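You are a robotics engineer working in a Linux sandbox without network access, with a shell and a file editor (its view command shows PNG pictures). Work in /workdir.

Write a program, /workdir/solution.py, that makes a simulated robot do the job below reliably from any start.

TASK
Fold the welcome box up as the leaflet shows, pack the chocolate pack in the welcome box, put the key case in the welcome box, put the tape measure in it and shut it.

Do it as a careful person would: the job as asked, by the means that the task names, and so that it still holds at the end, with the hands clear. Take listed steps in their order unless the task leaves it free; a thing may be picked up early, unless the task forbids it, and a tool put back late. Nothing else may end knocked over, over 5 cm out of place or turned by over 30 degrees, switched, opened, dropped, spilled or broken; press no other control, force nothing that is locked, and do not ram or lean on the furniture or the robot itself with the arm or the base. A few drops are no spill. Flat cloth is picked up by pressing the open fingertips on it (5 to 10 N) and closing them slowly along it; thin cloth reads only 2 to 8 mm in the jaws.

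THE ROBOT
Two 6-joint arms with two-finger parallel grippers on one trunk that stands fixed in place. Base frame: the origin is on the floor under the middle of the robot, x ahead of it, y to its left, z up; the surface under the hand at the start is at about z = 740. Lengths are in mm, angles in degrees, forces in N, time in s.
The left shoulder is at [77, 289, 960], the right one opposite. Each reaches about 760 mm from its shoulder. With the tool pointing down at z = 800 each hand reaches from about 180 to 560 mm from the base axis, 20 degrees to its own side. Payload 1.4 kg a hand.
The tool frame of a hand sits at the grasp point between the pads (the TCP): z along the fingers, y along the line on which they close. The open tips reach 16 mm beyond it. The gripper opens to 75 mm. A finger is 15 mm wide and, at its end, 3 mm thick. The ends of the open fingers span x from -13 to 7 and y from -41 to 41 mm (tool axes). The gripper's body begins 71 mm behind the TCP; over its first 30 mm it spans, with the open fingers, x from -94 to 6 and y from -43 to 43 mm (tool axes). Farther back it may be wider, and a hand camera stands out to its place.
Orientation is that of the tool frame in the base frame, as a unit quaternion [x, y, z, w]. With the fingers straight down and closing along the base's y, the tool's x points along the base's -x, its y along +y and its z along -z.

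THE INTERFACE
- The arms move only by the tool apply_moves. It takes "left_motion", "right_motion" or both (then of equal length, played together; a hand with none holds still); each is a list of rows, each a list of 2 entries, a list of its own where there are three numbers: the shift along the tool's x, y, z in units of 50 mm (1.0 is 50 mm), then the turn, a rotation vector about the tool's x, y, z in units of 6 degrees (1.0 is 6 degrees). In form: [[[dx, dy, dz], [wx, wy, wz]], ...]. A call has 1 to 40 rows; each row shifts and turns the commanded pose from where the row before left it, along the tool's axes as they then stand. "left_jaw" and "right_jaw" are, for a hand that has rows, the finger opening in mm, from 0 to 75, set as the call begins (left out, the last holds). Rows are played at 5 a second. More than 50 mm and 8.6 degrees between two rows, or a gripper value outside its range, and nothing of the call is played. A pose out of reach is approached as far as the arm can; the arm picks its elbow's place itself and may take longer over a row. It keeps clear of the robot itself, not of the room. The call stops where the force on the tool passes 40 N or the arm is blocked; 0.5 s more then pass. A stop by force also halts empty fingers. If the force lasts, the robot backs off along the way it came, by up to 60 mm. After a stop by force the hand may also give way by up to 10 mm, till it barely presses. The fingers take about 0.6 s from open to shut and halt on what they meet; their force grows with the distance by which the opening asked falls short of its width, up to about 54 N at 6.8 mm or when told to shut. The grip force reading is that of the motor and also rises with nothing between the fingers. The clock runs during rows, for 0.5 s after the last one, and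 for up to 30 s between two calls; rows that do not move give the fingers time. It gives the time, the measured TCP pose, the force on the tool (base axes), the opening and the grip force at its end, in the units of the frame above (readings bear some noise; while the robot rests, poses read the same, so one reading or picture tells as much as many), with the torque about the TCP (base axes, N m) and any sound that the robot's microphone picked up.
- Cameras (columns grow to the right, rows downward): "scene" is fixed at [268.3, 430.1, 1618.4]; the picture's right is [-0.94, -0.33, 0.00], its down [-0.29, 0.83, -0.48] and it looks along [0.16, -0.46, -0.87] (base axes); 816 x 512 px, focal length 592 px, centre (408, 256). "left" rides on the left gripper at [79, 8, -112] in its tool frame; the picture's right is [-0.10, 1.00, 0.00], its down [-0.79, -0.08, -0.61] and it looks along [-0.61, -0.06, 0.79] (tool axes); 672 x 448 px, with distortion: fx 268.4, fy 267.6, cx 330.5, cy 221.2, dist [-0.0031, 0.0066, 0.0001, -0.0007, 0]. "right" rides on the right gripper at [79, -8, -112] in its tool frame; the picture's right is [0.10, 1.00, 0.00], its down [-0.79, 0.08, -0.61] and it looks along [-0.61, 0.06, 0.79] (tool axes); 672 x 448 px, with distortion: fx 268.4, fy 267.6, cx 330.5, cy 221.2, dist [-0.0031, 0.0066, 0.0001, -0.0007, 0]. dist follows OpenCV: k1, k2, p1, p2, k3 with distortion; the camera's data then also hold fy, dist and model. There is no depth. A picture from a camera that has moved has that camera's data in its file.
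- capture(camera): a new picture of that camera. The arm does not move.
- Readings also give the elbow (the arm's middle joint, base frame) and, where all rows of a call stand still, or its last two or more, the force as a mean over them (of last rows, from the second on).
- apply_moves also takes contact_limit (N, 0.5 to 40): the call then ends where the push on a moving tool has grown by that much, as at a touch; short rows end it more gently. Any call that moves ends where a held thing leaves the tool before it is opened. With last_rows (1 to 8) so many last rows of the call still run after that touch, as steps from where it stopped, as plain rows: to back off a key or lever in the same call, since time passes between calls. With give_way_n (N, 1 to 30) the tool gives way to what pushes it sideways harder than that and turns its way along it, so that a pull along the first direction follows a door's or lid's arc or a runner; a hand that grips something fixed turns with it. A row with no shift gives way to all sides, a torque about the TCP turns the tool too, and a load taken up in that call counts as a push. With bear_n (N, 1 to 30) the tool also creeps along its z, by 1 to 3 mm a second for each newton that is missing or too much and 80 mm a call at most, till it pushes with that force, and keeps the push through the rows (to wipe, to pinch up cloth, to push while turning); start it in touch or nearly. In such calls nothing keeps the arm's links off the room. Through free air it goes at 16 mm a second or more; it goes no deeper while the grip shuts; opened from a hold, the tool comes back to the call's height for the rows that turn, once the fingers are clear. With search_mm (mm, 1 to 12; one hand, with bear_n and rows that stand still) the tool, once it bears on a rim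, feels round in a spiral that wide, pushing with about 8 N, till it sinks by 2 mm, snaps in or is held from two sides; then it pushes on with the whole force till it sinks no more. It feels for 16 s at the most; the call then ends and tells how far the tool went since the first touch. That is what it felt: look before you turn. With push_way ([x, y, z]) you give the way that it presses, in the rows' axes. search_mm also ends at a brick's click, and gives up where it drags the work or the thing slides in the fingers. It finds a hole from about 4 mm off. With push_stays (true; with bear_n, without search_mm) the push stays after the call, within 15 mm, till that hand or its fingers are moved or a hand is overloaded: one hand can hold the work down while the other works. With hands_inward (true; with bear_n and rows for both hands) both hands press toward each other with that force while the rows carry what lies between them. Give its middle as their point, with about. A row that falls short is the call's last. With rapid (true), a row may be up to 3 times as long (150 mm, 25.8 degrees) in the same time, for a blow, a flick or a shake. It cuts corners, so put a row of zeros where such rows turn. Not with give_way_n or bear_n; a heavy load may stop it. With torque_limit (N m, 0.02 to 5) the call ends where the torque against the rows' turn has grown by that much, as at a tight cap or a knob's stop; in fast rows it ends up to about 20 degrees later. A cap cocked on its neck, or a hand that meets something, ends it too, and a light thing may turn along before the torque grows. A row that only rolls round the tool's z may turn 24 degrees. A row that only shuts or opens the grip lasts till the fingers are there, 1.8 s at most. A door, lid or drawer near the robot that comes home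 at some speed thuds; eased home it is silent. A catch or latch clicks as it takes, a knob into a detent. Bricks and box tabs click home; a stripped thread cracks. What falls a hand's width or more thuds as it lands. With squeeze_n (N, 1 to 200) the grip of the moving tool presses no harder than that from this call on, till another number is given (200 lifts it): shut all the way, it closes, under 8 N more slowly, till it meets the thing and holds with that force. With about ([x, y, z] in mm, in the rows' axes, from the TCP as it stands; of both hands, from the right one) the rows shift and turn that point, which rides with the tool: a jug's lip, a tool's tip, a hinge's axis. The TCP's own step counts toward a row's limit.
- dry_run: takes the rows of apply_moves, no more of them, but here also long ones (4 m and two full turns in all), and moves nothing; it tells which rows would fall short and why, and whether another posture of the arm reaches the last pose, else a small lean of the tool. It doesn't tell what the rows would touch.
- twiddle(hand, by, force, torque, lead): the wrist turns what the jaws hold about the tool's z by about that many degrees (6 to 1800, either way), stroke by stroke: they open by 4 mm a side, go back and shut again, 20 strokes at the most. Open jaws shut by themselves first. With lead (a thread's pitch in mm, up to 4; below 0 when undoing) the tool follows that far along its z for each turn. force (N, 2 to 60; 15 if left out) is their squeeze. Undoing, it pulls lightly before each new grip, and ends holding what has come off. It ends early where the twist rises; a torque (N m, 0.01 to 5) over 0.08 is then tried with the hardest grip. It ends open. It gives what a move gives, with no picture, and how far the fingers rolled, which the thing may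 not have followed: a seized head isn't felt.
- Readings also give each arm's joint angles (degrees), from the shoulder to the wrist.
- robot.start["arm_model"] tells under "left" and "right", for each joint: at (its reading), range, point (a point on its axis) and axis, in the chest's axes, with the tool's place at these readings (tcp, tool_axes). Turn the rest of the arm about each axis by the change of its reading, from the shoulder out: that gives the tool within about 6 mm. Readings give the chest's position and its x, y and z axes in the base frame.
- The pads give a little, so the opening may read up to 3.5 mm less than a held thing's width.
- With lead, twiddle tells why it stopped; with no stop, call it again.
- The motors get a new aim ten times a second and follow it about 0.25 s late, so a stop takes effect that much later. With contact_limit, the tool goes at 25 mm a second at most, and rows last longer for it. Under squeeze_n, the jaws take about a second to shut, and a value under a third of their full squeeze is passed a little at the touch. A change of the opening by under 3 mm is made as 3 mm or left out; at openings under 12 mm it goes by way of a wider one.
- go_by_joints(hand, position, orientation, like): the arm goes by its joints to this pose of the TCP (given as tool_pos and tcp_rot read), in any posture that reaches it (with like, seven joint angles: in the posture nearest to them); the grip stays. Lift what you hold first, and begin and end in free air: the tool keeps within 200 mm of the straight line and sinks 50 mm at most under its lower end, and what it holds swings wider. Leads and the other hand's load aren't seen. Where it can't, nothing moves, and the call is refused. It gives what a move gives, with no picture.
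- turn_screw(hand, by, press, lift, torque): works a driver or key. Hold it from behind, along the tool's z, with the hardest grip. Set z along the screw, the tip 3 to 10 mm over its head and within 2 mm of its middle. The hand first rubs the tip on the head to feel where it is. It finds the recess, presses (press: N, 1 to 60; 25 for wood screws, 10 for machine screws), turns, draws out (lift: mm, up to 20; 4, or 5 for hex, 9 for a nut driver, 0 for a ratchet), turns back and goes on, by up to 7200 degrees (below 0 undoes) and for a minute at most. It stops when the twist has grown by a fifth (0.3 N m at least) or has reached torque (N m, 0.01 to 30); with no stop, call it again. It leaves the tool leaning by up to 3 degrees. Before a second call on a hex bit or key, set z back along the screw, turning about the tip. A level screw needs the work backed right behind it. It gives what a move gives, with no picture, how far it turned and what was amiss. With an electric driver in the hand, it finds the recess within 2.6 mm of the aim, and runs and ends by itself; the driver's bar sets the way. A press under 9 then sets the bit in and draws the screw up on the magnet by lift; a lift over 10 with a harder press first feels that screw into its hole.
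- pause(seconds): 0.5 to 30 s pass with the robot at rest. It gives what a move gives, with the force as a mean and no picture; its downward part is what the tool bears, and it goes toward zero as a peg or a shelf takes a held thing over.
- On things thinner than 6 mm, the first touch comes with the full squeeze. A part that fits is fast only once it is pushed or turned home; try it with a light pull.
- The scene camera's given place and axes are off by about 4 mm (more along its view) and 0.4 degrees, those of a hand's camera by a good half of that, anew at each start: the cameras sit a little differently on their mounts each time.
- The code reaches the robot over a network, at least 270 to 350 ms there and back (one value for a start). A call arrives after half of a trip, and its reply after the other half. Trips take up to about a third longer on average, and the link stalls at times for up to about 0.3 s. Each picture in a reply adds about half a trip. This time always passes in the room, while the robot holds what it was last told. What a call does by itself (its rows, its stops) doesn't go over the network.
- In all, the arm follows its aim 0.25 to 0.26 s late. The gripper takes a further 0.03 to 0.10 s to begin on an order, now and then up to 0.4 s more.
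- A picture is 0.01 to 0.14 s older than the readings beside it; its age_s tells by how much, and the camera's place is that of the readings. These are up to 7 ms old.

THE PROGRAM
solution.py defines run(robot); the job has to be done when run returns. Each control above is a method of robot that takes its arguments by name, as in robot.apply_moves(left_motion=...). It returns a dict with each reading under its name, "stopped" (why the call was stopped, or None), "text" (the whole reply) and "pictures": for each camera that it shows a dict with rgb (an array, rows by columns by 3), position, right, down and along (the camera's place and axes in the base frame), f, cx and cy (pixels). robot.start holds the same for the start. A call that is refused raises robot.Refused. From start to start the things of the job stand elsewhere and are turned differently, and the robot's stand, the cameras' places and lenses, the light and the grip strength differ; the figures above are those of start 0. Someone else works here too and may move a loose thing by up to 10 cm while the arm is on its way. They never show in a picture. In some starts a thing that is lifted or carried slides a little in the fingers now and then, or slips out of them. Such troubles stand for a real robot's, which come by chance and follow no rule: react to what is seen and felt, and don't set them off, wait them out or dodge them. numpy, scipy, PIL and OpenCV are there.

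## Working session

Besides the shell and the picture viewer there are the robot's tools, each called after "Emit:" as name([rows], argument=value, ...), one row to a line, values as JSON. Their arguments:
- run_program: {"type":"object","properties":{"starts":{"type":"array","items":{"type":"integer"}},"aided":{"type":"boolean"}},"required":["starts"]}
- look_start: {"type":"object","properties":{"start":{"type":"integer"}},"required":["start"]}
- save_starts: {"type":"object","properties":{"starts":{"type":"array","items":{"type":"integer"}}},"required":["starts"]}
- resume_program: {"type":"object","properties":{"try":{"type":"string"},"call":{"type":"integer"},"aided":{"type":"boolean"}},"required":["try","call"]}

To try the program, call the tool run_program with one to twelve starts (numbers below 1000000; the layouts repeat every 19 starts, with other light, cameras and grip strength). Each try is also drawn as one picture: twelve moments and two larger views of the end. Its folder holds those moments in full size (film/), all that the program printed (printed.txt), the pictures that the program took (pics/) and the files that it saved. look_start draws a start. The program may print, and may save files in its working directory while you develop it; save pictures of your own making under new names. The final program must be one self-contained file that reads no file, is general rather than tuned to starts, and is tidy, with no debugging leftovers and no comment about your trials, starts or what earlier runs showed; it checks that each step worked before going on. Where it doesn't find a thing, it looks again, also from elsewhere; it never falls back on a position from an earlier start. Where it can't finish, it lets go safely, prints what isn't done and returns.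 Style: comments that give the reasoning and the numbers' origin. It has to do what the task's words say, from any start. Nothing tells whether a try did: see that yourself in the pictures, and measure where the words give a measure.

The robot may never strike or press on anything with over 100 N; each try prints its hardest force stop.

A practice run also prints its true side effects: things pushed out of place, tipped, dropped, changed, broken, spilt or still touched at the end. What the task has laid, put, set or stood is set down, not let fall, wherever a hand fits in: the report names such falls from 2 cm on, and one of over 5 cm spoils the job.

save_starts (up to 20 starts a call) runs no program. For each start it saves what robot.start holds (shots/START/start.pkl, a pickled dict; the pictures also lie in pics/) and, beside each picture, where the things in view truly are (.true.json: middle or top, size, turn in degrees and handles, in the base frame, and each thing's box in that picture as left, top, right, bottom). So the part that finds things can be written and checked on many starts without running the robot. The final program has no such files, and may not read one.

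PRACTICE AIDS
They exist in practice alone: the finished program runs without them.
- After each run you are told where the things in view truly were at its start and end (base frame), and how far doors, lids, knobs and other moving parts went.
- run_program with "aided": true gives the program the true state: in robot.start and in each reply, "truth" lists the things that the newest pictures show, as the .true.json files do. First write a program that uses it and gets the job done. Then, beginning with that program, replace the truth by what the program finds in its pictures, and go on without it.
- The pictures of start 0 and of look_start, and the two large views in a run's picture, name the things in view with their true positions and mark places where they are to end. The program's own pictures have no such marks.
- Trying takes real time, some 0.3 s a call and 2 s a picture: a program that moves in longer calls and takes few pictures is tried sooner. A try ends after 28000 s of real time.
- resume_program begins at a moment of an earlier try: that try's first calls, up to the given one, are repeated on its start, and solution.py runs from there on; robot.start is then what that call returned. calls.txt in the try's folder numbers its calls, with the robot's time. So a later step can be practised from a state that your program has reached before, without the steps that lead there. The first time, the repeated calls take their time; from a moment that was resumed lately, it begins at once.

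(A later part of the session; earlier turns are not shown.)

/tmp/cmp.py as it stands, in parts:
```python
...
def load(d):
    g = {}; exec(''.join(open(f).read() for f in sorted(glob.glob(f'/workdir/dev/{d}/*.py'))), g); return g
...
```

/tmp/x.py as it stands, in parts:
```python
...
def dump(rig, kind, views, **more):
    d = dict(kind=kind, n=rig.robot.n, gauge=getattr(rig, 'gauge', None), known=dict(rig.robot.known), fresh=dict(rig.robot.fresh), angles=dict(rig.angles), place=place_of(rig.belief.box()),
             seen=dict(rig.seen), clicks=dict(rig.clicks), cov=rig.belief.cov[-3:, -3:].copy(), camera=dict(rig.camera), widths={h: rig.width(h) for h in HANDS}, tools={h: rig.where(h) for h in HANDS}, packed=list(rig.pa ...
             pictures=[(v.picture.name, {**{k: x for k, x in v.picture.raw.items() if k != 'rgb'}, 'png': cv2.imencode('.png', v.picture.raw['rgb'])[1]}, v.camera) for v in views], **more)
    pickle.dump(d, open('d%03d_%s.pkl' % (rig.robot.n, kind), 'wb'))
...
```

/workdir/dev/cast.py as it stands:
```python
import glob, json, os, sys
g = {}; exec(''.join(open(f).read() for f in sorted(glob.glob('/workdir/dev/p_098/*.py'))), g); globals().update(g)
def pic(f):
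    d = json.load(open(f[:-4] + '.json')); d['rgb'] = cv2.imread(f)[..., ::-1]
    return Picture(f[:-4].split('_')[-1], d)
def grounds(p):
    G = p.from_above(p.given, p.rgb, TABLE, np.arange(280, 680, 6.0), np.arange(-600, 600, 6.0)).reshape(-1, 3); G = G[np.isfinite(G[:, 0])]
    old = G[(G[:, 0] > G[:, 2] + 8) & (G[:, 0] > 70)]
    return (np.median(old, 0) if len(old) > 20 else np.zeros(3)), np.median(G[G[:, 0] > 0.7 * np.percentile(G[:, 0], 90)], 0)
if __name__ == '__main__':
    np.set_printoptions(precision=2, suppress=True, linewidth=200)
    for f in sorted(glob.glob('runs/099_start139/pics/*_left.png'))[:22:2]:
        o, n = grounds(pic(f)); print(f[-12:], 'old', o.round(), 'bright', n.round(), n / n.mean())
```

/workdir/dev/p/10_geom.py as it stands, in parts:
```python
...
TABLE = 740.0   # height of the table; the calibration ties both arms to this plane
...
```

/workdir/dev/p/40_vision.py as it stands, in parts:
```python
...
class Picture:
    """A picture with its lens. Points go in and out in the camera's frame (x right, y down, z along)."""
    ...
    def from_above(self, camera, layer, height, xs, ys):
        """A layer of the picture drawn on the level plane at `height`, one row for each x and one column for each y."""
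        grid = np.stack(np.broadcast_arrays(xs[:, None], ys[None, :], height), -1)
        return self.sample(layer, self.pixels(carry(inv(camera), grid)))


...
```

```bash
cd /workdir; grep -n "blue\|tint\|bright\|\.rgb\|Picture(" dev/p/*.py | grep -v "^dev/p/40_vision\|^dev/p/48_"; cat dev/stub.py; cat dev/p/47_fit.py
```

```text
dev/p/45_fingers.py:17:    colours = picture.sample(picture.rgb, pixels(np.zeros(3))[:, None] + offsets[None, :, None] * across[:, None])
dev/p/47_fit.py:47:    """One picture of the box. Card is blue on both faces and tan where it is cut, so blueness drops across the
dev/p/47_fit.py:52:        hidden = np.zeros(picture.blue.shape, np.uint8)
dev/p/47_fit.py:60:        self.card = (np.clip((picture.blue - 0.14) / 0.06, -1, 1) * self.clear)[::2, ::2]
dev/p/47_fit.py:84:        # On the outline the blue ends at the edge of the face that is seen; a crease bulges by about a millimetre.
dev/p/47_fit.py:91:        blue, tint = (np.nan_to_num(picture.sample(layer, lines)) for layer in (picture.blue, picture.tint))
dev/p/47_fit.py:92:        step = np.minimum(blue[:, :-10] - np.maximum(blue[:, 10:], 0), 0.2) / 0.2 * (blue[:, 10:] < 0.16) \
dev/p/47_fit.py:93:            * np.clip((tint[:, 4:-6] - tint[:, 6:-4]) / (tint[:, :-10] - tint[:, 10:] + 6).clip(6) / 0.4, 0, 2)
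dev/p/47_fit.py:94:        dip = (np.minimum(blue[:, :-10], blue[:, 10:]) - blue[:, 5:-5]) / 0.12
dev/p/47_fit.py:95:        evidence = np.where(outline[use, None], step, dip) * (blue[:, :-10] > 0.14)
dev/p/50_rig.py:277:        return Picture(name, self.robot.capture(camera=name)["pictures"][name])
dev/p/85_items.py:54:        colour = (item_evidence(picture, view.camera, name) > 0) & silhouette(picture, view.camera, near, picture.blue.shape)

_NAMES = {'front wall': 'front', 'back wall': 'back', 'lid': 'lid', 'tuck flap': 'tuck'}
for _s in HANDS:
    for _a, _b in (('front ear', 'front ear'), ('back ear', 'back ear'), ('outer wall', 'outer'), ('wall top', 'top'), ('inner wall', 'inner'), ('lid wing', 'wing')): _NAMES[_s + ' ' + _a] = _s + ' ' + _b
def known(rig, name): return rig.robot.known.get(name)
def true_place(rig):
    b = known(rig, 'welcome box'); return np.array([*b['centre'][:2], (b['yaw'] + 90 + 180) % 360 - 180])
def gauge(rig):
    if rig.robot.known: rig.gauge = rig.belief.box() @ inv(box_at(true_place(rig))); log('gauge', place_of(rig.belief.box()) - true_place(rig))
def dump(rig, kind, views, **more):
    d = dict(kind=kind, n=rig.robot.n, gauge=getattr(rig, 'gauge', None), known=dict(rig.robot.known), fresh=dict(rig.robot.fresh), angles=dict(rig.angles), place=place_of(rig.belief.box()),
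             seen=dict(rig.seen), clicks=dict(rig.clicks), cov=rig.belief.cov[-3:, -3:].copy(), camera=dict(rig.camera), widths={h: rig.width(h) for h in HANDS}, tools={h: rig.where(h) for h in HANDS}, packed=list(rig.packed),
             pictures=[(v.picture.name, {**{k: x for k, x in v.picture.raw.items() if k != 'rgb'}, 'png': cv2.imencode('.png', v.picture.raw['rgb'])[1]}, v.camera) for v in views], **more)
    pickle.dump(d, open('d%03d_%s.pkl' % (rig.robot.n, kind), 'wb'))
_init = Picture.__init__
def _keep(self, name, data):
    _init(self, name, data); self.raw = data
Picture.__init__ = _keep
def inspected(rig, fit, views):
    dump(rig, 'box', views); a = fit.angles(fit.state); s = '#%d seen %dv q%.2f%s' % (rig.robot.n, len(views), fit.share, '' if fit.sound else '?')
    if rig.robot.known:
        p = fit.state[:3] - place_of(rig.gauge @ box_at(true_place(rig))); p[2] = (p[2] + 90) % 180 - 90
        e = {_ABB[k]: a[v] - known(rig, 'welcome box ' + k)['now'] for k, v in _NAMES.items() if rig.robot.fresh.get('welcome box ' + k, -99) >= rig.robot.n - 2 * len(views) - 1}
        log(s, 'err', vec(p, 1), ' '.join('%s%+d' % (k, round(x)) for k, x in e.items() if abs(x) > 3), '|', truth(rig))
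    else: log(s, vec(fit.state[:3]), ' '.join('%s=%d' % (_ABB[k], round(a[v])) for k, v in _NAMES.items() if abs(a[v]) > 2))
def noted(rig, view, name, place, fit, least):
    t = known(rig, name); e = ''
    if place is None or fit < 0.45: return
    if t and hasattr(rig, 'gauge'):
        e = place - place_of(rig.gauge @ box_at([*t['centre'][:2], t['yaw']])); m = 90 if name[0] == 't' else 180; e[2] = (e[2] + m / 2) % m - m / 2
    if least != 0.75 or len(e) and fit >= least and abs(e).max() > 8: log('   #%d %s %s fit %.2f at %s err %s' % (rig.robot.n, view.picture.name, name, fit, vec(place), vec(e)))
def inside_truth(rig, name):
    t = known(rig, name)
    return '' if not t else 'true %s yaw %d tilt %s' % (vec(carry(inv(box_at(true_place(rig))), t['centre'])), t['yaw'] - true_place(rig)[2], t.get('tilt'))
def mark(rig, what):
    checkpoint(rig, '%03d' % rig.robot.n)
def run(robot):
    rig = restore(robot) if 'CKPT' in globals() else Rig(Counting(robot))
    try: job(rig)
    except (GiveUp, Snag) as e: log('GAVE UP', repr(e)); print('gave up', e)
    except Exception: log(traceback.format_exc()); raise
    log('end', truth(rig), 't', rig.reply['time_s'])
def peek(rig, kind): dump(rig, kind, [rig.view('right'), rig.view('left'), rig.view('scene')])
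def probe(rig, label, opening):
    if not rig.robot.known: return state(rig, label)
    a = {k: known(rig, 'welcome box ' + k)['now'] for k in ('lid', 'tuck flap', 'back wall')}
    l, t = a['lid'] + a['back wall'] - 90, a['tuck flap']
    B = rig.gauge @ box_at(true_place(rig)); T = inv(B) @ rig.where('left')
    tips = carry(T, [[5.5, s * opening / 2, 15.5] for s in (1, -1)]); tips = tips[np.argsort(tips[:, 0])]
    f = carry(inv(tuck_frame(l, t)), tips[0]); r = carry(inv(lid_frame(l)), tips[1]); F = B[:3, :3].T @ rig.load('left'); G = tuck_frame(l, t)[:3, :3].T @ F
    d = tips[1] - tips[0]
    log('%s l=%.0f t=%.0f r=%.0f off=%.0f | rear d=%.0f off=%.0f | tilt %.0f  F%s R%s box %s' % (label, l, t, f[2], f[0], LID - r[2], r[0], np.degrees(np.arctan2(d[2], d[0])), vec(F, 1), vec(B[:3, :3].T @ rig.load('right'), 1), vec(place_of(B) - place_of(rig.belief.box()))))


# ---------------------------------------------------------------- fitting the half folded box to pictures

def _panel_map():
    """The flat blank drawn at 1 mm a cell, each panel with its number."""
    labels = np.full((640, 640), -1, np.int8)
    for number, (*_, line) in enumerate(PANELS.values()):
        cv2.fillPoly(labels, [np.round(np.array([p[1::-1] for p in line]) + 320).astype(np.int32)], number)
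    return labels


PANEL_MAP = _panel_map()
PANEL_CORNERS = [np.array([[*p[:2], CARD / 2] for p in line]) for *_, line in PANELS.values()]
RIM, RIM_OUTWARD, RIM_NAME = edge_points(PANELS, 7, True)
RIM[:, 2] = CARD / 2


def _beyond(point, panel):
    """The panel on the other side of an edge point; at a cut edge, its own."""
    for name, (parent, hinge, axis, _) in PANELS.items():
        if parent and panel in (name, parent) and abs((point[:2] - hinge) @ axis[::-1]) < 0.1:
            return parent if panel == name else name
    return panel


RIM_PANEL = np.array([list(PANELS).index(name) for name in RIM_NAME])
RIM_BEYOND = np.array([list(PANELS).index(_beyond(*pair)) for pair in zip(RIM, RIM_NAME)])
RIM_CUT = RIM_PANEL == RIM_BEYOND
RIM_ON_FLAP = np.isin(RIM_NAME, ["tuck", "left wing", "right wing"])


def carry_each(frames, points):
    return np.einsum("nij,nj->ni", frames[:, :3, :3], points) + frames[:, :3, 3]


def first_hit(frames, rays):
    """How far along each ray from the camera the nearest panel lies, in units of the ray; `frames` are the panels' poses."""
    eyes = -np.einsum("pij,pi->pj", frames[:, :3, :3], frames[:, :3, 3])[:, None]
    rays = rays @ frames[:, :3, :3]
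    t = (CARD / 2 - eyes[..., 2]) / (rays[..., 2] + 1e-9)
    cells = np.clip(eyes[..., :2] + t[..., None] * rays[..., :2] + 320.5, 0, 639).astype(int)
    return np.where((PANEL_MAP[cells[..., 0], cells[..., 1]] == np.arange(len(frames))[:, None]) & (t > 0), t, np.inf).min(0)


class View:
    """One picture of the box. Card is blue on both faces and tan where it is cut, so blueness drops across the
    box's outline and dips along every cut edge that faces the camera."""

    def __init__(self, picture, camera, mount=None):
        self.picture, self.camera = picture, camera
        hidden = np.zeros(picture.blue.shape, np.uint8)
        if mount is not None:
            # The camera's own open fingers and the plate that bears them.
            fingers = [[(x, side * y, z) for z, x0, y1 in ((16, -8, 41), (-11, -27, 46), (-47, -54, 61), (-66, -68, 63))
                        for x in (x0, 5.5) for y in (37, y1)] for side in (1, -1)]
            for part in fingers + [[(x, y, z) for x in (-96, 7) for y in (-66, 66) for z in (-101, -62)]]:
                cv2.fillConvexPoly(hidden, cv2.convexHull(picture.pixels(carry(inv(mount), part)).astype(np.int32)), 1)
        self.clear = 1.0 - cv2.dilate(hidden, np.ones((9, 9))).astype(np.float32)
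        self.card = (np.clip((picture.blue - 0.14) / 0.06, -1, 1) * self.clear)[::2, ::2]

    def cover(self, frames):
        """Blue less other pixels under the box's outline."""
        shape = np.zeros(self.card.shape, np.uint8)
        for frame, corners in zip(frames, PANEL_CORNERS):
            cv2.fillPoly(shape, [np.clip(4 * self.picture.pixels(carry(frame, corners)), -3e4, 3e4).astype(np.int32)], 1, shift=3)
        return 4 * self.card[shape > 0].sum()

    def edges(self, frames, reach, wanted):
        """The `wanted` edge points that should show: panel, place on it, pixel, direction across, evidence at each offset."""
        picture, F = self.picture, frames[RIM_PANEL]
        points, outward, normal = carry_each(F, RIM), np.einsum("nij,nj->ni", F[:, :3, :3], RIM_OUTWARD), F[:, :3, 2]
        at, sight = picture.pixels(points), points / np.linalg.norm(points, axis=1, keepdims=True)
        tangent = picture.pixels(points + np.cross(normal, outward)) - at
        across = tangent[:, ::-1] * [1, -1] / (np.linalg.norm(tangent, axis=1, keepdims=True) + 1e-9)
        across *= np.sign(((picture.pixels(points + outward) - at) * across).sum(1))[:, None]
        shown = wanted & (picture.sample(self.clear, at[:, None])[:, 0] > 0.5) & (first_hit(frames, points - 2 * sight) > 1)
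        outline = np.isinf(first_hit(frames, picture.rays(at + 3 * across)))
        facing = RIM_CUT & ((outward * sight).sum(1) < -0.3)
        # Where a panel is seen edge on, its cut edge covers the outline.
        shown &= (abs((normal * sight).sum(1)) > 0.1) & (abs((frames[RIM_BEYOND, :3, 2] * sight).sum(1)) > 0.1)
        lengthwise = np.linalg.norm(tangent, axis=1) * points[:, 2] > 0.3 * picture.focal[0]
        use = np.flatnonzero(shown & (outline | facing) & lengthwise)
        # On the outline the blue ends at the edge of the face that is seen; a crease bulges by about a millimetre.
        face = -CARD / 2 * np.sign((normal * sight).sum(1))[:, None] * UP
        local = RIM + outline[:, None] * (face + ~RIM_CUT[:, None] * RIM_OUTWARD)
        at = picture.pixels(carry_each(F[use], local[use]))
        lines = at[:, None] + np.arange(-reach - 2.5, reach + 2.6, 0.5)[:, None] * across[use, None]
        if not len(use):
            return use, local[use], at, at, np.zeros((0, 4 * reach + 1))
        blue, tint = (np.nan_to_num(picture.sample(layer, lines)) for layer in (picture.blue, picture.tint))
        step = np.minimum(blue[:, :-10] - np.maximum(blue[:, 10:], 0), 0.2) / 0.2 * (blue[:, 10:] < 0.16) \
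            * np.clip((tint[:, 4:-6] - tint[:, 6:-4]) / (tint[:, :-10] - tint[:, 10:] + 6).clip(6) / 0.4, 0, 2)
        dip = (np.minimum(blue[:, :-10], blue[:, 10:]) - blue[:, 5:-5]) / 0.12
        evidence = np.where(outline[use, None], step, dip) * (blue[:, :-10] > 0.14)
        return RIM_PANEL[use], local[use], at, across[use], np.maximum(evidence, 0)


# The angles that each kind of crease can have come to rest at.
CREASE_RANGE = {"front": (-6, 102), "back": (-6, 102), "lid": (-42, 96), "tuck": (-24, 102), "ear": (-36, 120),
                "outer": (0, 96), "inner": (-12, 108), "wing": (-18, 108)}


class BoxFit:
    """The box's place and crease angles that best explain some views.

    The state is x, y and yaw, the creases, and six small errors for each view's camera. `fixed` names creases that
    cannot move, `covered` panels that lie between others."""

    def __init__(self, views, place, angles, place_spread, fixed, covered):
        self.views, self.free = views, [name for name in CREASES if name not in fixed]
        self.bare = ~np.isin(RIM_NAME, covered)
        for hand in HANDS:
            for wall, u in (("front", -61), ("back", 61)):
                if angles[f"{hand} {wall} ear"] < 40:       # the slit between an ear and a side wall is too narrow to show
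                    self.bare &= (abs(RIM[:, 0] - u) > 2) | (abs(RIM[:, 1] - 128 * SIDE[hand]) > 28)
        self.expected = np.r_[place, [angles[name] for name in CREASES], np.zeros(6 * len(views))]
        self.spread = np.r_[place_spread, [0.3 if name in fixed else 8 for name in CREASES],
                            np.tile([1.0] * 3 + [0.2] * 3, len(views))]
        self.state = self.expected.copy()

    def angles(self, state):
        return dict(zip(CREASES, state[3:]))

    def wanted(self, state):
        """The edge points to look for. A shut lid's flaps lie close behind the walls."""
        return self.bare & ~RIM_ON_FLAP if self.angles(state)["lid"] > 75 else self.bare

    def frames(self, state):
        poses = box_at(state[:3]) @ np.array(list(panel_poses(self.angles(state)).values()))
        errors = state[3 + len(CREASES):].reshape(-1, 6)
        return [inv(view.camera @ small(error)) @ poses for view, error in zip(self.views, errors)]

    def worth(self, state, reach):
        """A log likelihood of sorts; with no `reach` (pixels) from the outline's area alone."""
        total = -2 * np.log1p(((state - self.expected) / self.spread) ** 2 / 3).sum()
        for view, frames in zip(self.views, self.frames(state)):
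            total += view.cover(frames) / 40
            if reach:
                evidence = view.edges(frames, reach, self.wanted(state))[4]
                nearness = 1 - 0.5 * np.linspace(-1, 1, evidence.shape[1]) ** 2
                total += (np.minimum(evidence, 1) * nearness).max(1).sum() - 0.35 * len(evidence)
        return total

    def choose(self, states, reach):
        states = [self.state, *states]
        self.state = states[np.argmax([self.worth(state, reach) for state in states])]

    def climb(self):
        """Pattern search for the box's place on the outline's area."""
        steps = np.eye(3, len(self.state)) * [[1], [1], [0.5]]
        for size in (12, 6, 3):
            for _ in range(12):
                before = self.state
                self.choose([before + sign * size * step for step in steps for sign in (1, -1)], 0)
                if self.state is before:
                    break

    def cast_about(self):
        """Look for the box's place far from where it was expected."""
        grid = np.stack(np.meshgrid([-70, -35, 0, 35, 70], [-70, -35, 0, 35, 70], np.arange(-90, 91, 15)), -1).reshape(-1, 3)
        self.choose(self.state + grid @ np.eye(3, len(self.state)), 0)
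        self.climb()

    def with_creases(self, angles):
        state = self.state.copy()
        for name, angle in angles.items():
            state[3 + CREASES.index(name)] = angle
            if name.endswith("inner"):      # the narrow top between the two side walls cannot be told from the inner one
                state[2 + CREASES.index(name)] = angle
        return state

    def sweep(self, name):
        """Try a crease at every angle: first together with the one that it carries, by area; then alone, by its edges."""
        def values(name, step):
            low, high = CREASE_RANGE[name.split()[-1]]
            return np.arange(low, high + 1, step)

        child = {"back": "lid", "lid": "tuck"}.get(name, name.replace("outer", "inner"))
        if child != name and child in self.free:
            self.choose([self.with_creases({name: a, child: b}) for a in values(name, 8) for b in values(child, 12)], 0)
        self.choose([self.with_creases({name: a}) for a in values(name, 6)], 4)

    def refine(self, reaches):
        """Gauss-Newton on the edge points. Notes the share of them that fit, and whether any panel's mostly do not."""
        for reach in reaches:
            found = []
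            for view, frames in zip(self.views, self.frames(self.state)):
                panels, local, at, across, evidence = view.edges(frames, reach, self.wanted(self.state))
                offsets = np.linspace(-reach, reach, evidence.shape[1])
                near = (evidence * (1 - 0.5 * (offsets / reach) ** 2)).argmax(1)
                peak = evidence * (abs(offsets - offsets[near, None]) < 1.1)
                offset = (peak ** 2 @ offsets) / ((peak ** 2).sum(1) + 1e-9)
                found.append((panels, local, across, (at * across).sum(1) + offset, peak.max(1) > 0.4))
            good = np.concatenate([f[4] for f in found])

            def misses(state):
                return np.concatenate([
                    (view.picture.pixels(carry_each(F[panels], local)) * across).sum(1) - goal
                    for view, F, (panels, local, across, goal, _) in zip(self.views, self.frames(state), found)])[good]

            miss = misses(self.state)
            J = np.stack([misses(self.state + 0.01 * e) - miss for e in np.eye(len(self.state))], 1) / 0.01
            change = np.zeros(len(self.state))
            for _ in range(5):
                weight = 1 / (1 + ((miss + J @ change) / (reach / 4)) ** 2) / max(1, reach / 3) ** 2
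                off = self.state + change - self.expected
                pull = 1 / (self.spread ** 2 + off ** 2 / 3)
                self.cov = np.linalg.inv(J.T @ (weight[:, None] * J) + np.diag(pull))
                change -= self.cov @ (J.T @ (weight * (miss + J @ change)) + pull * off)
            self.state = self.state + change
        good[good] = abs(miss + J @ change) < 1.2
        panels = np.concatenate([f[0] for f in found])
        shown, fitting = (np.bincount(p, minlength=len(PANELS)) for p in (panels, panels[good]))
        self.share = good.sum() / max(len(good), 150)
        self.table = {n: (int(a), int(b)) for n, a, b in zip(PANELS, fitting, shown) if a < 0.75 * b}  # dev
        self.sound = self.share > 0.85 and (fitting >= 0.6 * shown - 2).all()

    def follow(self):
        """Fit from the expected state. Tells whether that explains the views and pins down every crease that shows."""
        self.climb()
        self.refine([10, 6, 4, 3, 3])
        spread = dict(zip(CREASES, np.sqrt(np.diag(self.cov))[3:]))
        return self.sound and all(spread[name] < 2.0 for name in ("front", "back", "lid"))

    def search(self, earlier):
        """While there is doubt, try all angles and places, from the expected state and from the `earlier` angles."""
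        results, expected = [self.state], self.angles(self.expected)
        for angles, wide in ((expected, False), (earlier, False), (expected, True), (earlier, True)):
            if self.sound or wide and self.share > 0.7:
                break
            self.state = np.r_[self.expected[:3], [angles[name] for name in CREASES], self.expected[3 + len(CREASES):]]
            self.cast_about() if wide else self.climb()
            for _ in range(2):
                for name in self.free:
                    if not name.endswith("top"):
                        self.sweep(name)
                self.climb()
                self.refine([10, 6, 4, 3])
                results.append(self.state)
                if self.sound:
                    break
            self.choose(results, 3)
            self.refine([3])
```

```bash
cd /workdir; cat > dev/cast2.py <<'E'
import pickle, glob, sys
exec(open('/workdir/dev/cast.py').read().split("if __name__")[0])
np.set_printoptions(precision=2, suppress=True, linewidth=200)
rows=[]
for d in sorted(glob.glob('/workdir/shots/*/start.pkl'), key=lambda s:int(s.split('/')[-2])):
    s = pickle.load(open(d,'rb')); n=int(d.split('/')[-2]); line=f'{n:5d}'
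    for c in ('scene','left','right'):
        p = Picture(c, s['pictures'][c]); o, t = grounds(p)
        G = p.from_above(p.given, p.rgb, TABLE, np.arange(280, 680, 6.0), np.arange(-600, 600, 6.0)).reshape(-1, 3); G = G[np.isfinite(G[:, 0])]
        card = G[(G[:,2]-G[:,0])/(G.sum(1)+30) > 0.15]
        cm = np.median(card,0) if len(card)>20 else np.zeros(3)
        line += f' | {c[0]} {t.round().astype(int)} b={(t[2]-t[0])/(t.sum()+30):+.3f} card {cm.round().astype(int)}'
        rows.append((n,c,*t,*cm))
    print(line)
pickle.dump(rows,open('/tmp/casts.pkl','wb'))
E
python3 dev/cast2.py
```

```text
    0 | s [212 187 155] b=-0.097 card [ 51  90 130] | l [205 190 162] b=-0.073 card [ 51  94 139] | r [209 194 169] b=-0.067 card [ 54 101 150]
    1 | s [160 146 124] b=-0.077 card [ 27  66 104] | l [121 110  94] b=-0.078 card [10 43 73] | r [201 183 155] b=-0.081 card [ 48  94 142]
    2 | s [176 160 130] b=-0.094 card [ 33  73 111] | l [235 208 173] b=-0.095 card [ 64 109 156] | r [204 189 158] b=-0.079 card [ 50  92 135]
    3 | s [169 160 143] b=-0.052 card [ 30  73 119] | l [198 182 159] b=-0.068 card [ 48  89 137] | r [247 240 222] b=-0.035 card [ 64 122 195]
    4 | s [167 152 127] b=-0.085 card [ 33  74 114] | l [154 137 112] b=-0.099 card [23 59 91] | r [201 183 156] b=-0.079 card [ 50  92 137]
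    5 | s [163 158 142] b=-0.042 card [ 31  75 123] | l [181 170 157] b=-0.043 card [ 35  80 133] | r [181 167 150] b=-0.058 card [ 32  73 121]
    6 | s [155 141 115] b=-0.092 card [ 30  68 103] | l [172 152 126] b=-0.097 card [ 36  73 110] | r [151 160 144] b=-0.015 card [ 31  80 131]
    7 | s [163 157 132] b=-0.063 card [ 32  77 118] | l [180 167 140] b=-0.077 card [ 39  81 121] | r [181 170 144] b=-0.071 card [ 40  85 129]
    8 | s [137 122  98] b=-0.101 card [21 58 92] | l [186 161 131] b=-0.108 card [ 40  78 115] | r [177 161 133] b=-0.088 card [ 39  80 120]
    9 | s [153 137 110] b=-0.101 card [26 64 97] | l [176 154 127] b=-0.100 card [ 42  79 116] | r [186 168 138] b=-0.093 card [ 43  83 123]
   10 | s [168 148 123] b=-0.096 card [ 33  74 116] | l [178 161 137] b=-0.081 card [ 40  77 119] | r [178 156 128] b=-0.101 card [ 41  78 116]
   11 | s [159 142 117] b=-0.095 card [ 27  66 101] | l [220 180 143] b=-0.134 card [ 49  86 122] | r [205 184 152] b=-0.092 card [ 47  91 134]
   12 | s [149 132 104] b=-0.108 card [25 62 93] | l [134 125  99] b=-0.089 card [17 57 88] | r [178 163 135] b=-0.085 card [ 40  81 119]
   13 | s [183 153 116] b=-0.138 card [30 64 91] | l [152 140 117] b=-0.081 card [27 65 97] | r [162 155 129] b=-0.069 card [ 26  67 104]
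   14 | s [175 162 133] b=-0.084 card [ 40  78 115] | l [190 176 146] b=-0.080 card [ 43  86 129] | r [176 155 124] b=-0.107 card [ 40  78 113]
   15 | s [199 177 142] b=-0.104 card [ 46  85 121] | l [194 171 138] b=-0.106 card [ 47  84 119] | r [236 216 178] b=-0.088 card [ 58 104 148]
   16 | s [137 127 106] b=-0.079 card [24 63 99] | l [134 128 111] b=-0.059 card [18 59 97] | r [178 156 129] b=-0.099 card [ 43  81 120]
   17 | s [167 152 126] b=-0.086 card [ 35  74 111] | l [185 163 130] b=-0.107 card [ 40  79 114] | r [190 184 157] b=-0.059 card [ 41  88 135]
   18 | s [195 177 151] b=-0.081 card [ 42  85 129] | l [219 206 180] b=-0.062 card [ 49 101 155] | r [162 155 136] b=-0.052 card [ 34  76 119]
 1000 | s [164 146 118] b=-0.101 card [ 29  68 102] | l [183 166 134] b=-0.094 card [ 37  77 112] | r [207 190 156] b=-0.088 card [ 52  98 142]
 1001 | s [180 159 128] b=-0.105 card [ 32  70 103] | l [177 161 133] b=-0.089 card [ 34  77 115] | r [184 166 135] b=-0.096 card [ 36  77 115]
 1002 | s [127 115  92] b=-0.097 card [18 52 82] | l [179 162 132] b=-0.093 card [ 40  77 114] | r [185 156 122] b=-0.126 card [ 43  78 111]
 1003 | s [160 139 115] b=-0.099 card [ 31  68 104] | l [141 120  99] b=-0.109 card [18 51 84] | r [160 144 121] b=-0.087 card [ 38  72 108]
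 1004 | s [190 187 171] b=-0.033 card [ 45  94 150] | l [204 188 168] b=-0.060 card [ 50  98 153] | r [174 160 143] b=-0.061 card [ 44  87 136]
 1005 | s [191 171 145] b=-0.086 card [ 35  74 116] | l [176 160 142] b=-0.067 card [ 38  79 126] | r [168 145 125] b=-0.091 card [ 34  69 110]
 1006 | s [138 123  95] b=-0.111 card [19 55 83] | l [171 153 122] b=-0.103 card [ 32  71 104] | r [183 156 121] b=-0.127 card [ 37  75 108]
 1007 | s [204 180 147] b=-0.102 card [ 45  85 124] | l [167 155 132] b=-0.071 card [ 36  74 116] | r [177 162 138] b=-0.076 card [ 40  82 126]
 1008 | s [221 197 169] b=-0.085 card [ 51  92 140] | l [192 168 139] b=-0.099 card [ 31  75 115] | r [201 177 150] b=-0.091 card [ 46  83 125]
 1009 | s [185 171 152] b=-0.061 card [ 32  74 119] | l [147 130 110] b=-0.088 card [ 29  63 100] | r [178 168 148] b=-0.057 card [ 32  73 117]
 1010 | s [161 150 129] b=-0.068 card [ 24  67 107] | l [191 192 176] b=-0.025 card [ 43  94 151] | r [190 185 160] b=-0.053 card [ 41  88 136]
 1011 | s [170 152 120] b=-0.106 card [ 40  74 104] | l [228 198 152] b=-0.125 card [ 54  94 126] | r [254 234 183] b=-0.102 card [ 65 115 158]
 1012 | s [180 167 143] b=-0.071 card [ 37  82 127] | l [192 187 166] b=-0.046 card [ 42  94 146] | r [170 164 144] b=-0.053 card [ 37  82 129]
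 1013 | s [151 138 116] b=-0.082 card [23 61 96] | l [210 190 159] b=-0.087 card [ 45  90 135] | r [168 151 122] b=-0.099 card [ 36  74 109]
 1014 | s [203 182 147] b=-0.100 card [ 38  76 110] | l [207 182 143] b=-0.113 card [ 47  93 131] | r [180 160 127] b=-0.107 card [ 40  79 114]
 1015 | s [198 182 153] b=-0.080 card [ 41  85 127] | l [192 176 149] b=-0.080 card [ 40  82 122] | r [183 174 149] b=-0.063 card [ 40  84 127]
 1016 | s [209 186 157] b=-0.089 card [ 49  90 134] | l [232 213 185] b=-0.071 card [ 64 113 168] | r [190 173 147] b=-0.080 card [ 47  84 128]
 1017 | s [225 206 165] b=-0.095 card [ 60 103 144] | l [200 181 148] b=-0.094 card [ 55  94 133] | r [211 180 143] b=-0.120 card [ 49  83 116]
 1018 | s [143 130 105] b=-0.091 card [21 60 93] | l [159 146 122] b=-0.080 card [ 31  69 105] | r [186 178 152] b=-0.062 card [ 41  91 140]
 1019 | s [176 164 139] b=-0.074 card [ 41  82 123] | l [177 153 120] b=-0.119 card [ 42  76 107] | r [193 177 148] b=-0.082 card [ 46  88 131]
 1020 | s [130 119  98] b=-0.086 card [18 55 87] | l [179 180 158] b=-0.038 card [ 36  87 138] | r [176 164 136] b=-0.079 card [ 35  78 118]
 1021 | s [153 138 113] b=-0.093 card [ 26  65 100] | l [150 141 118] b=-0.074 card [17 60 97] | r [182 164 136] b=-0.090 card [ 37  79 119]
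 1022 | s [205 182 145] b=-0.106 card [ 50  89 127] | l [167 151 120] b=-0.101 card [21 59 91] | r [207 184 149] b=-0.101 card [ 51  92 131]
 1023 | s [178 157 127] b=-0.104 card [ 46  82 116] | l [210 186 151] b=-0.102 card [ 52  92 130] | r [200 180 146] b=-0.098 card [ 52  93 132]
 1024 | s [122 108  88] b=-0.097 card [15 49 81] | l [175 161 134] b=-0.082 card [ 33  74 114] | r [160 144 120] b=-0.087 card [ 29  67 105]
 1025 | s [119 105  84] b=-0.104 card [16 48 75] | l [174 157 127] b=-0.095 card [ 36  75 110] | r [204 185 152] b=-0.091 card [ 46  92 136]
 1026 | s [167 152 119] b=-0.103 card [ 27  67 100] | l [109  95  76] b=-0.108 card [18 43 66] | r [198 178 143] b=-0.101 card [ 40  85 124]
 1027 | s [218 189 154] b=-0.108 card [ 62  99 138] | l [203 179 139] b=-0.116 card [ 55  92 124] | r [211 190 155] b=-0.095 card [ 62 104 146]
 1028 | s [147 133 113] b=-0.079 card [ 23  61 101] | l [173 162 142] b=-0.062 card [ 38  79 124] | r [187 170 148] b=-0.073 card [ 43  84 132]
 1029 | s [178 157 128] b=-0.101 card [ 33  69 104] | l [168 150 122] b=-0.098 card [ 33  69 103] | r [172 154 126] b=-0.097 card [ 33  71 108]
 1030 | s [169 168 150] b=-0.038 card [ 36  81 128] | l [182 178 159] b=-0.043 card [ 37  87 138] | r [180 173 150] b=-0.056 card [ 38  87 135]
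 1031 | s [178 163 137] b=-0.082 card [ 35  76 116] | l [120 112  92] b=-0.080 card [13 49 79] | r [183 171 142] b=-0.077 card [ 35  78 118]
 1032 | s [200 171 135] b=-0.122 card [ 44  81 115] | l [160 142 115] b=-0.101 card [ 34  67 100] | r [201 178 144] b=-0.103 card [ 46  88 130]
 1033 | s [191 174 143] b=-0.088 card [ 43  85 127] | l [192 171 138] b=-0.103 card [ 44  85 123] | r [180 161 129] b=-0.101 card [ 43  83 121]
 1034 | s [181 161 131] b=-0.098 card [ 40  77 115] | l [211 190 158] b=-0.091 card [ 48  90 135] | r [204 177 143] b=-0.109 card [ 46  83 122]
 1035 | s [182 162 132] b=-0.098 card [ 40  79 116] | l [215 194 163] b=-0.086 card [ 53  96 141] | r [188 171 144] b=-0.083 card [ 47  87 130]
 1036 | s [190 161 128] b=-0.121 card [ 46  77 109] | l [218 192 158] b=-0.101 card [ 54  94 134] | r [185 159 130] b=-0.109 card [ 46  77 111]
 1037 | s [165 147 118] b=-0.101 card [ 34  68 100] | l [181 161 127] b=-0.109 card [ 39  76 107] | r [189 174 138] b=-0.097 card [ 43  85 121]
 1038 | s [184 155 116] b=-0.141 card [39 72 98] | l [215 197 153] b=-0.105 card [ 49  95 134] | r [171 153 116] b=-0.117 card [ 37  75 104]
 1039 | s [190 158 125] b=-0.128 card [ 42  74 106] | l [193 172 143] b=-0.094 card [ 44  82 122] | r [159 134 104] b=-0.128 card [35 63 91]
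 1040 | s [149 142 118] b=-0.070 card [ 29  70 107] | l [210 194 159] b=-0.087 card [ 51  95 137] | r [206 190 159] b=-0.081 card [ 50  94 138]
 1041 | s [177 163 132] b=-0.090 card [ 36  77 114] | l [170 156 131] b=-0.081 card [ 35  74 113] | r [170 157 129] b=-0.085 card [ 35  76 114]
 1042 | s [183 168 140] b=-0.083 card [ 47  88 129] | l [160 150 126] b=-0.074 card [ 39  76 114] | r [188 160 126] b=-0.122 card [ 47  83 116]
 1043 | s [185 167 142] b=-0.083 card [ 38  76 118] | l [171 151 127] b=-0.091 card [ 37  73 112] | r [166 149 126] b=-0.086 card [ 37  74 116]
 1044 | s [218 208 188] b=-0.048 card [ 47 100 158] | l [196 185 166] b=-0.051 card [ 48  95 148] | r [221 207 187] b=-0.052 card [ 50 102 160]
 1045 | s [143 129 101] b=-0.103 card [25 62 93] | l [218 194 158] b=-0.100 card [ 50  95 139] | r [165 151 124] b=-0.087 card [ 38  77 115]
 1046 | s [139 122  97] b=-0.106 card [18 54 83] | l [137 124 102] b=-0.090 card [15 53 84] | r [190 178 150] b=-0.072 card [ 43  89 134]
 1047 | s [152 146 130] b=-0.048 card [ 27  71 119] | l [202 189 168] b=-0.058 card [ 44  92 146] | r [189 172 150] b=-0.073 card [ 45  88 137]
 1048 | s [171 164 141] b=-0.060 card [ 36  80 122] | l [209 195 163] b=-0.077 card [ 46  95 141] | r [159 148 126] b=-0.071 card [ 33  72 111]
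 1049 | s [255 240 196] b=-0.082 card [ 74 122 175] | l [190 168 141] b=-0.094 card [ 42  78 118] | r [182 163 136] b=-0.091 card [ 42  79 119]
 1050 | s [159 150 125] b=-0.072 card [ 30  76 118] | l [166 155 128] b=-0.079 card [ 35  77 115] | r [161 153 124] b=-0.080 card [ 36  76 111]
 1051 | s [219 205 172] b=-0.075 card [ 49  98 146] | l [210 198 167] b=-0.071 card [ 47  96 141] | r [210 191 161] b=-0.083 card [ 47  93 138]
 1052 | s [178 159 136] b=-0.085 card [ 33  72 115] | l [203 187 165] b=-0.065 card [ 48  91 141] | r [199 179 155] b=-0.079 card [ 45  85 131]
 1053 | s [167 156 131] b=-0.075 card [ 32  76 117] | l [214 196 166] b=-0.079 card [ 52  97 143] | r [202 184 157] b=-0.078 card [ 52  95 141]
 1054 | s [194 186 163] b=-0.053 card [ 36  76 117] | l [186 167 140] b=-0.088 card [ 40  83 125] | r [150 139 118] b=-0.073 card [ 31  68 105]
 1055 | s [206 187 156] b=-0.086 card [ 56  96 140] | l [213 192 159] b=-0.091 card [ 55  95 137] | r [219 194 162] b=-0.095 card [ 59  99 144]
 1056 | s [185 166 142] b=-0.081 card [ 33  73 114] | l [191 165 139] b=-0.099 card [ 38  76 116] | r [201 183 159] b=-0.073 card [ 40  84 132]
 1057 | s [200 183 151] b=-0.087 card [ 45  85 123] | l [180 167 138] b=-0.082 card [ 43  83 120] | r [205 176 141] b=-0.115 card [ 49  88 124]
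 1058 | s [221 195 165] b=-0.092 card [ 42  89 137] | l [191 180 164] b=-0.047 card [ 39  82 131] | r [193 177 157] b=-0.065 card [ 40  82 132]
 1059 | s [152 134 109] b=-0.102 card [29 64 98] | l [168 147 122] b=-0.099 card [ 38  72 108] | r [171 148 119] b=-0.111 card [ 39  73 107]
```

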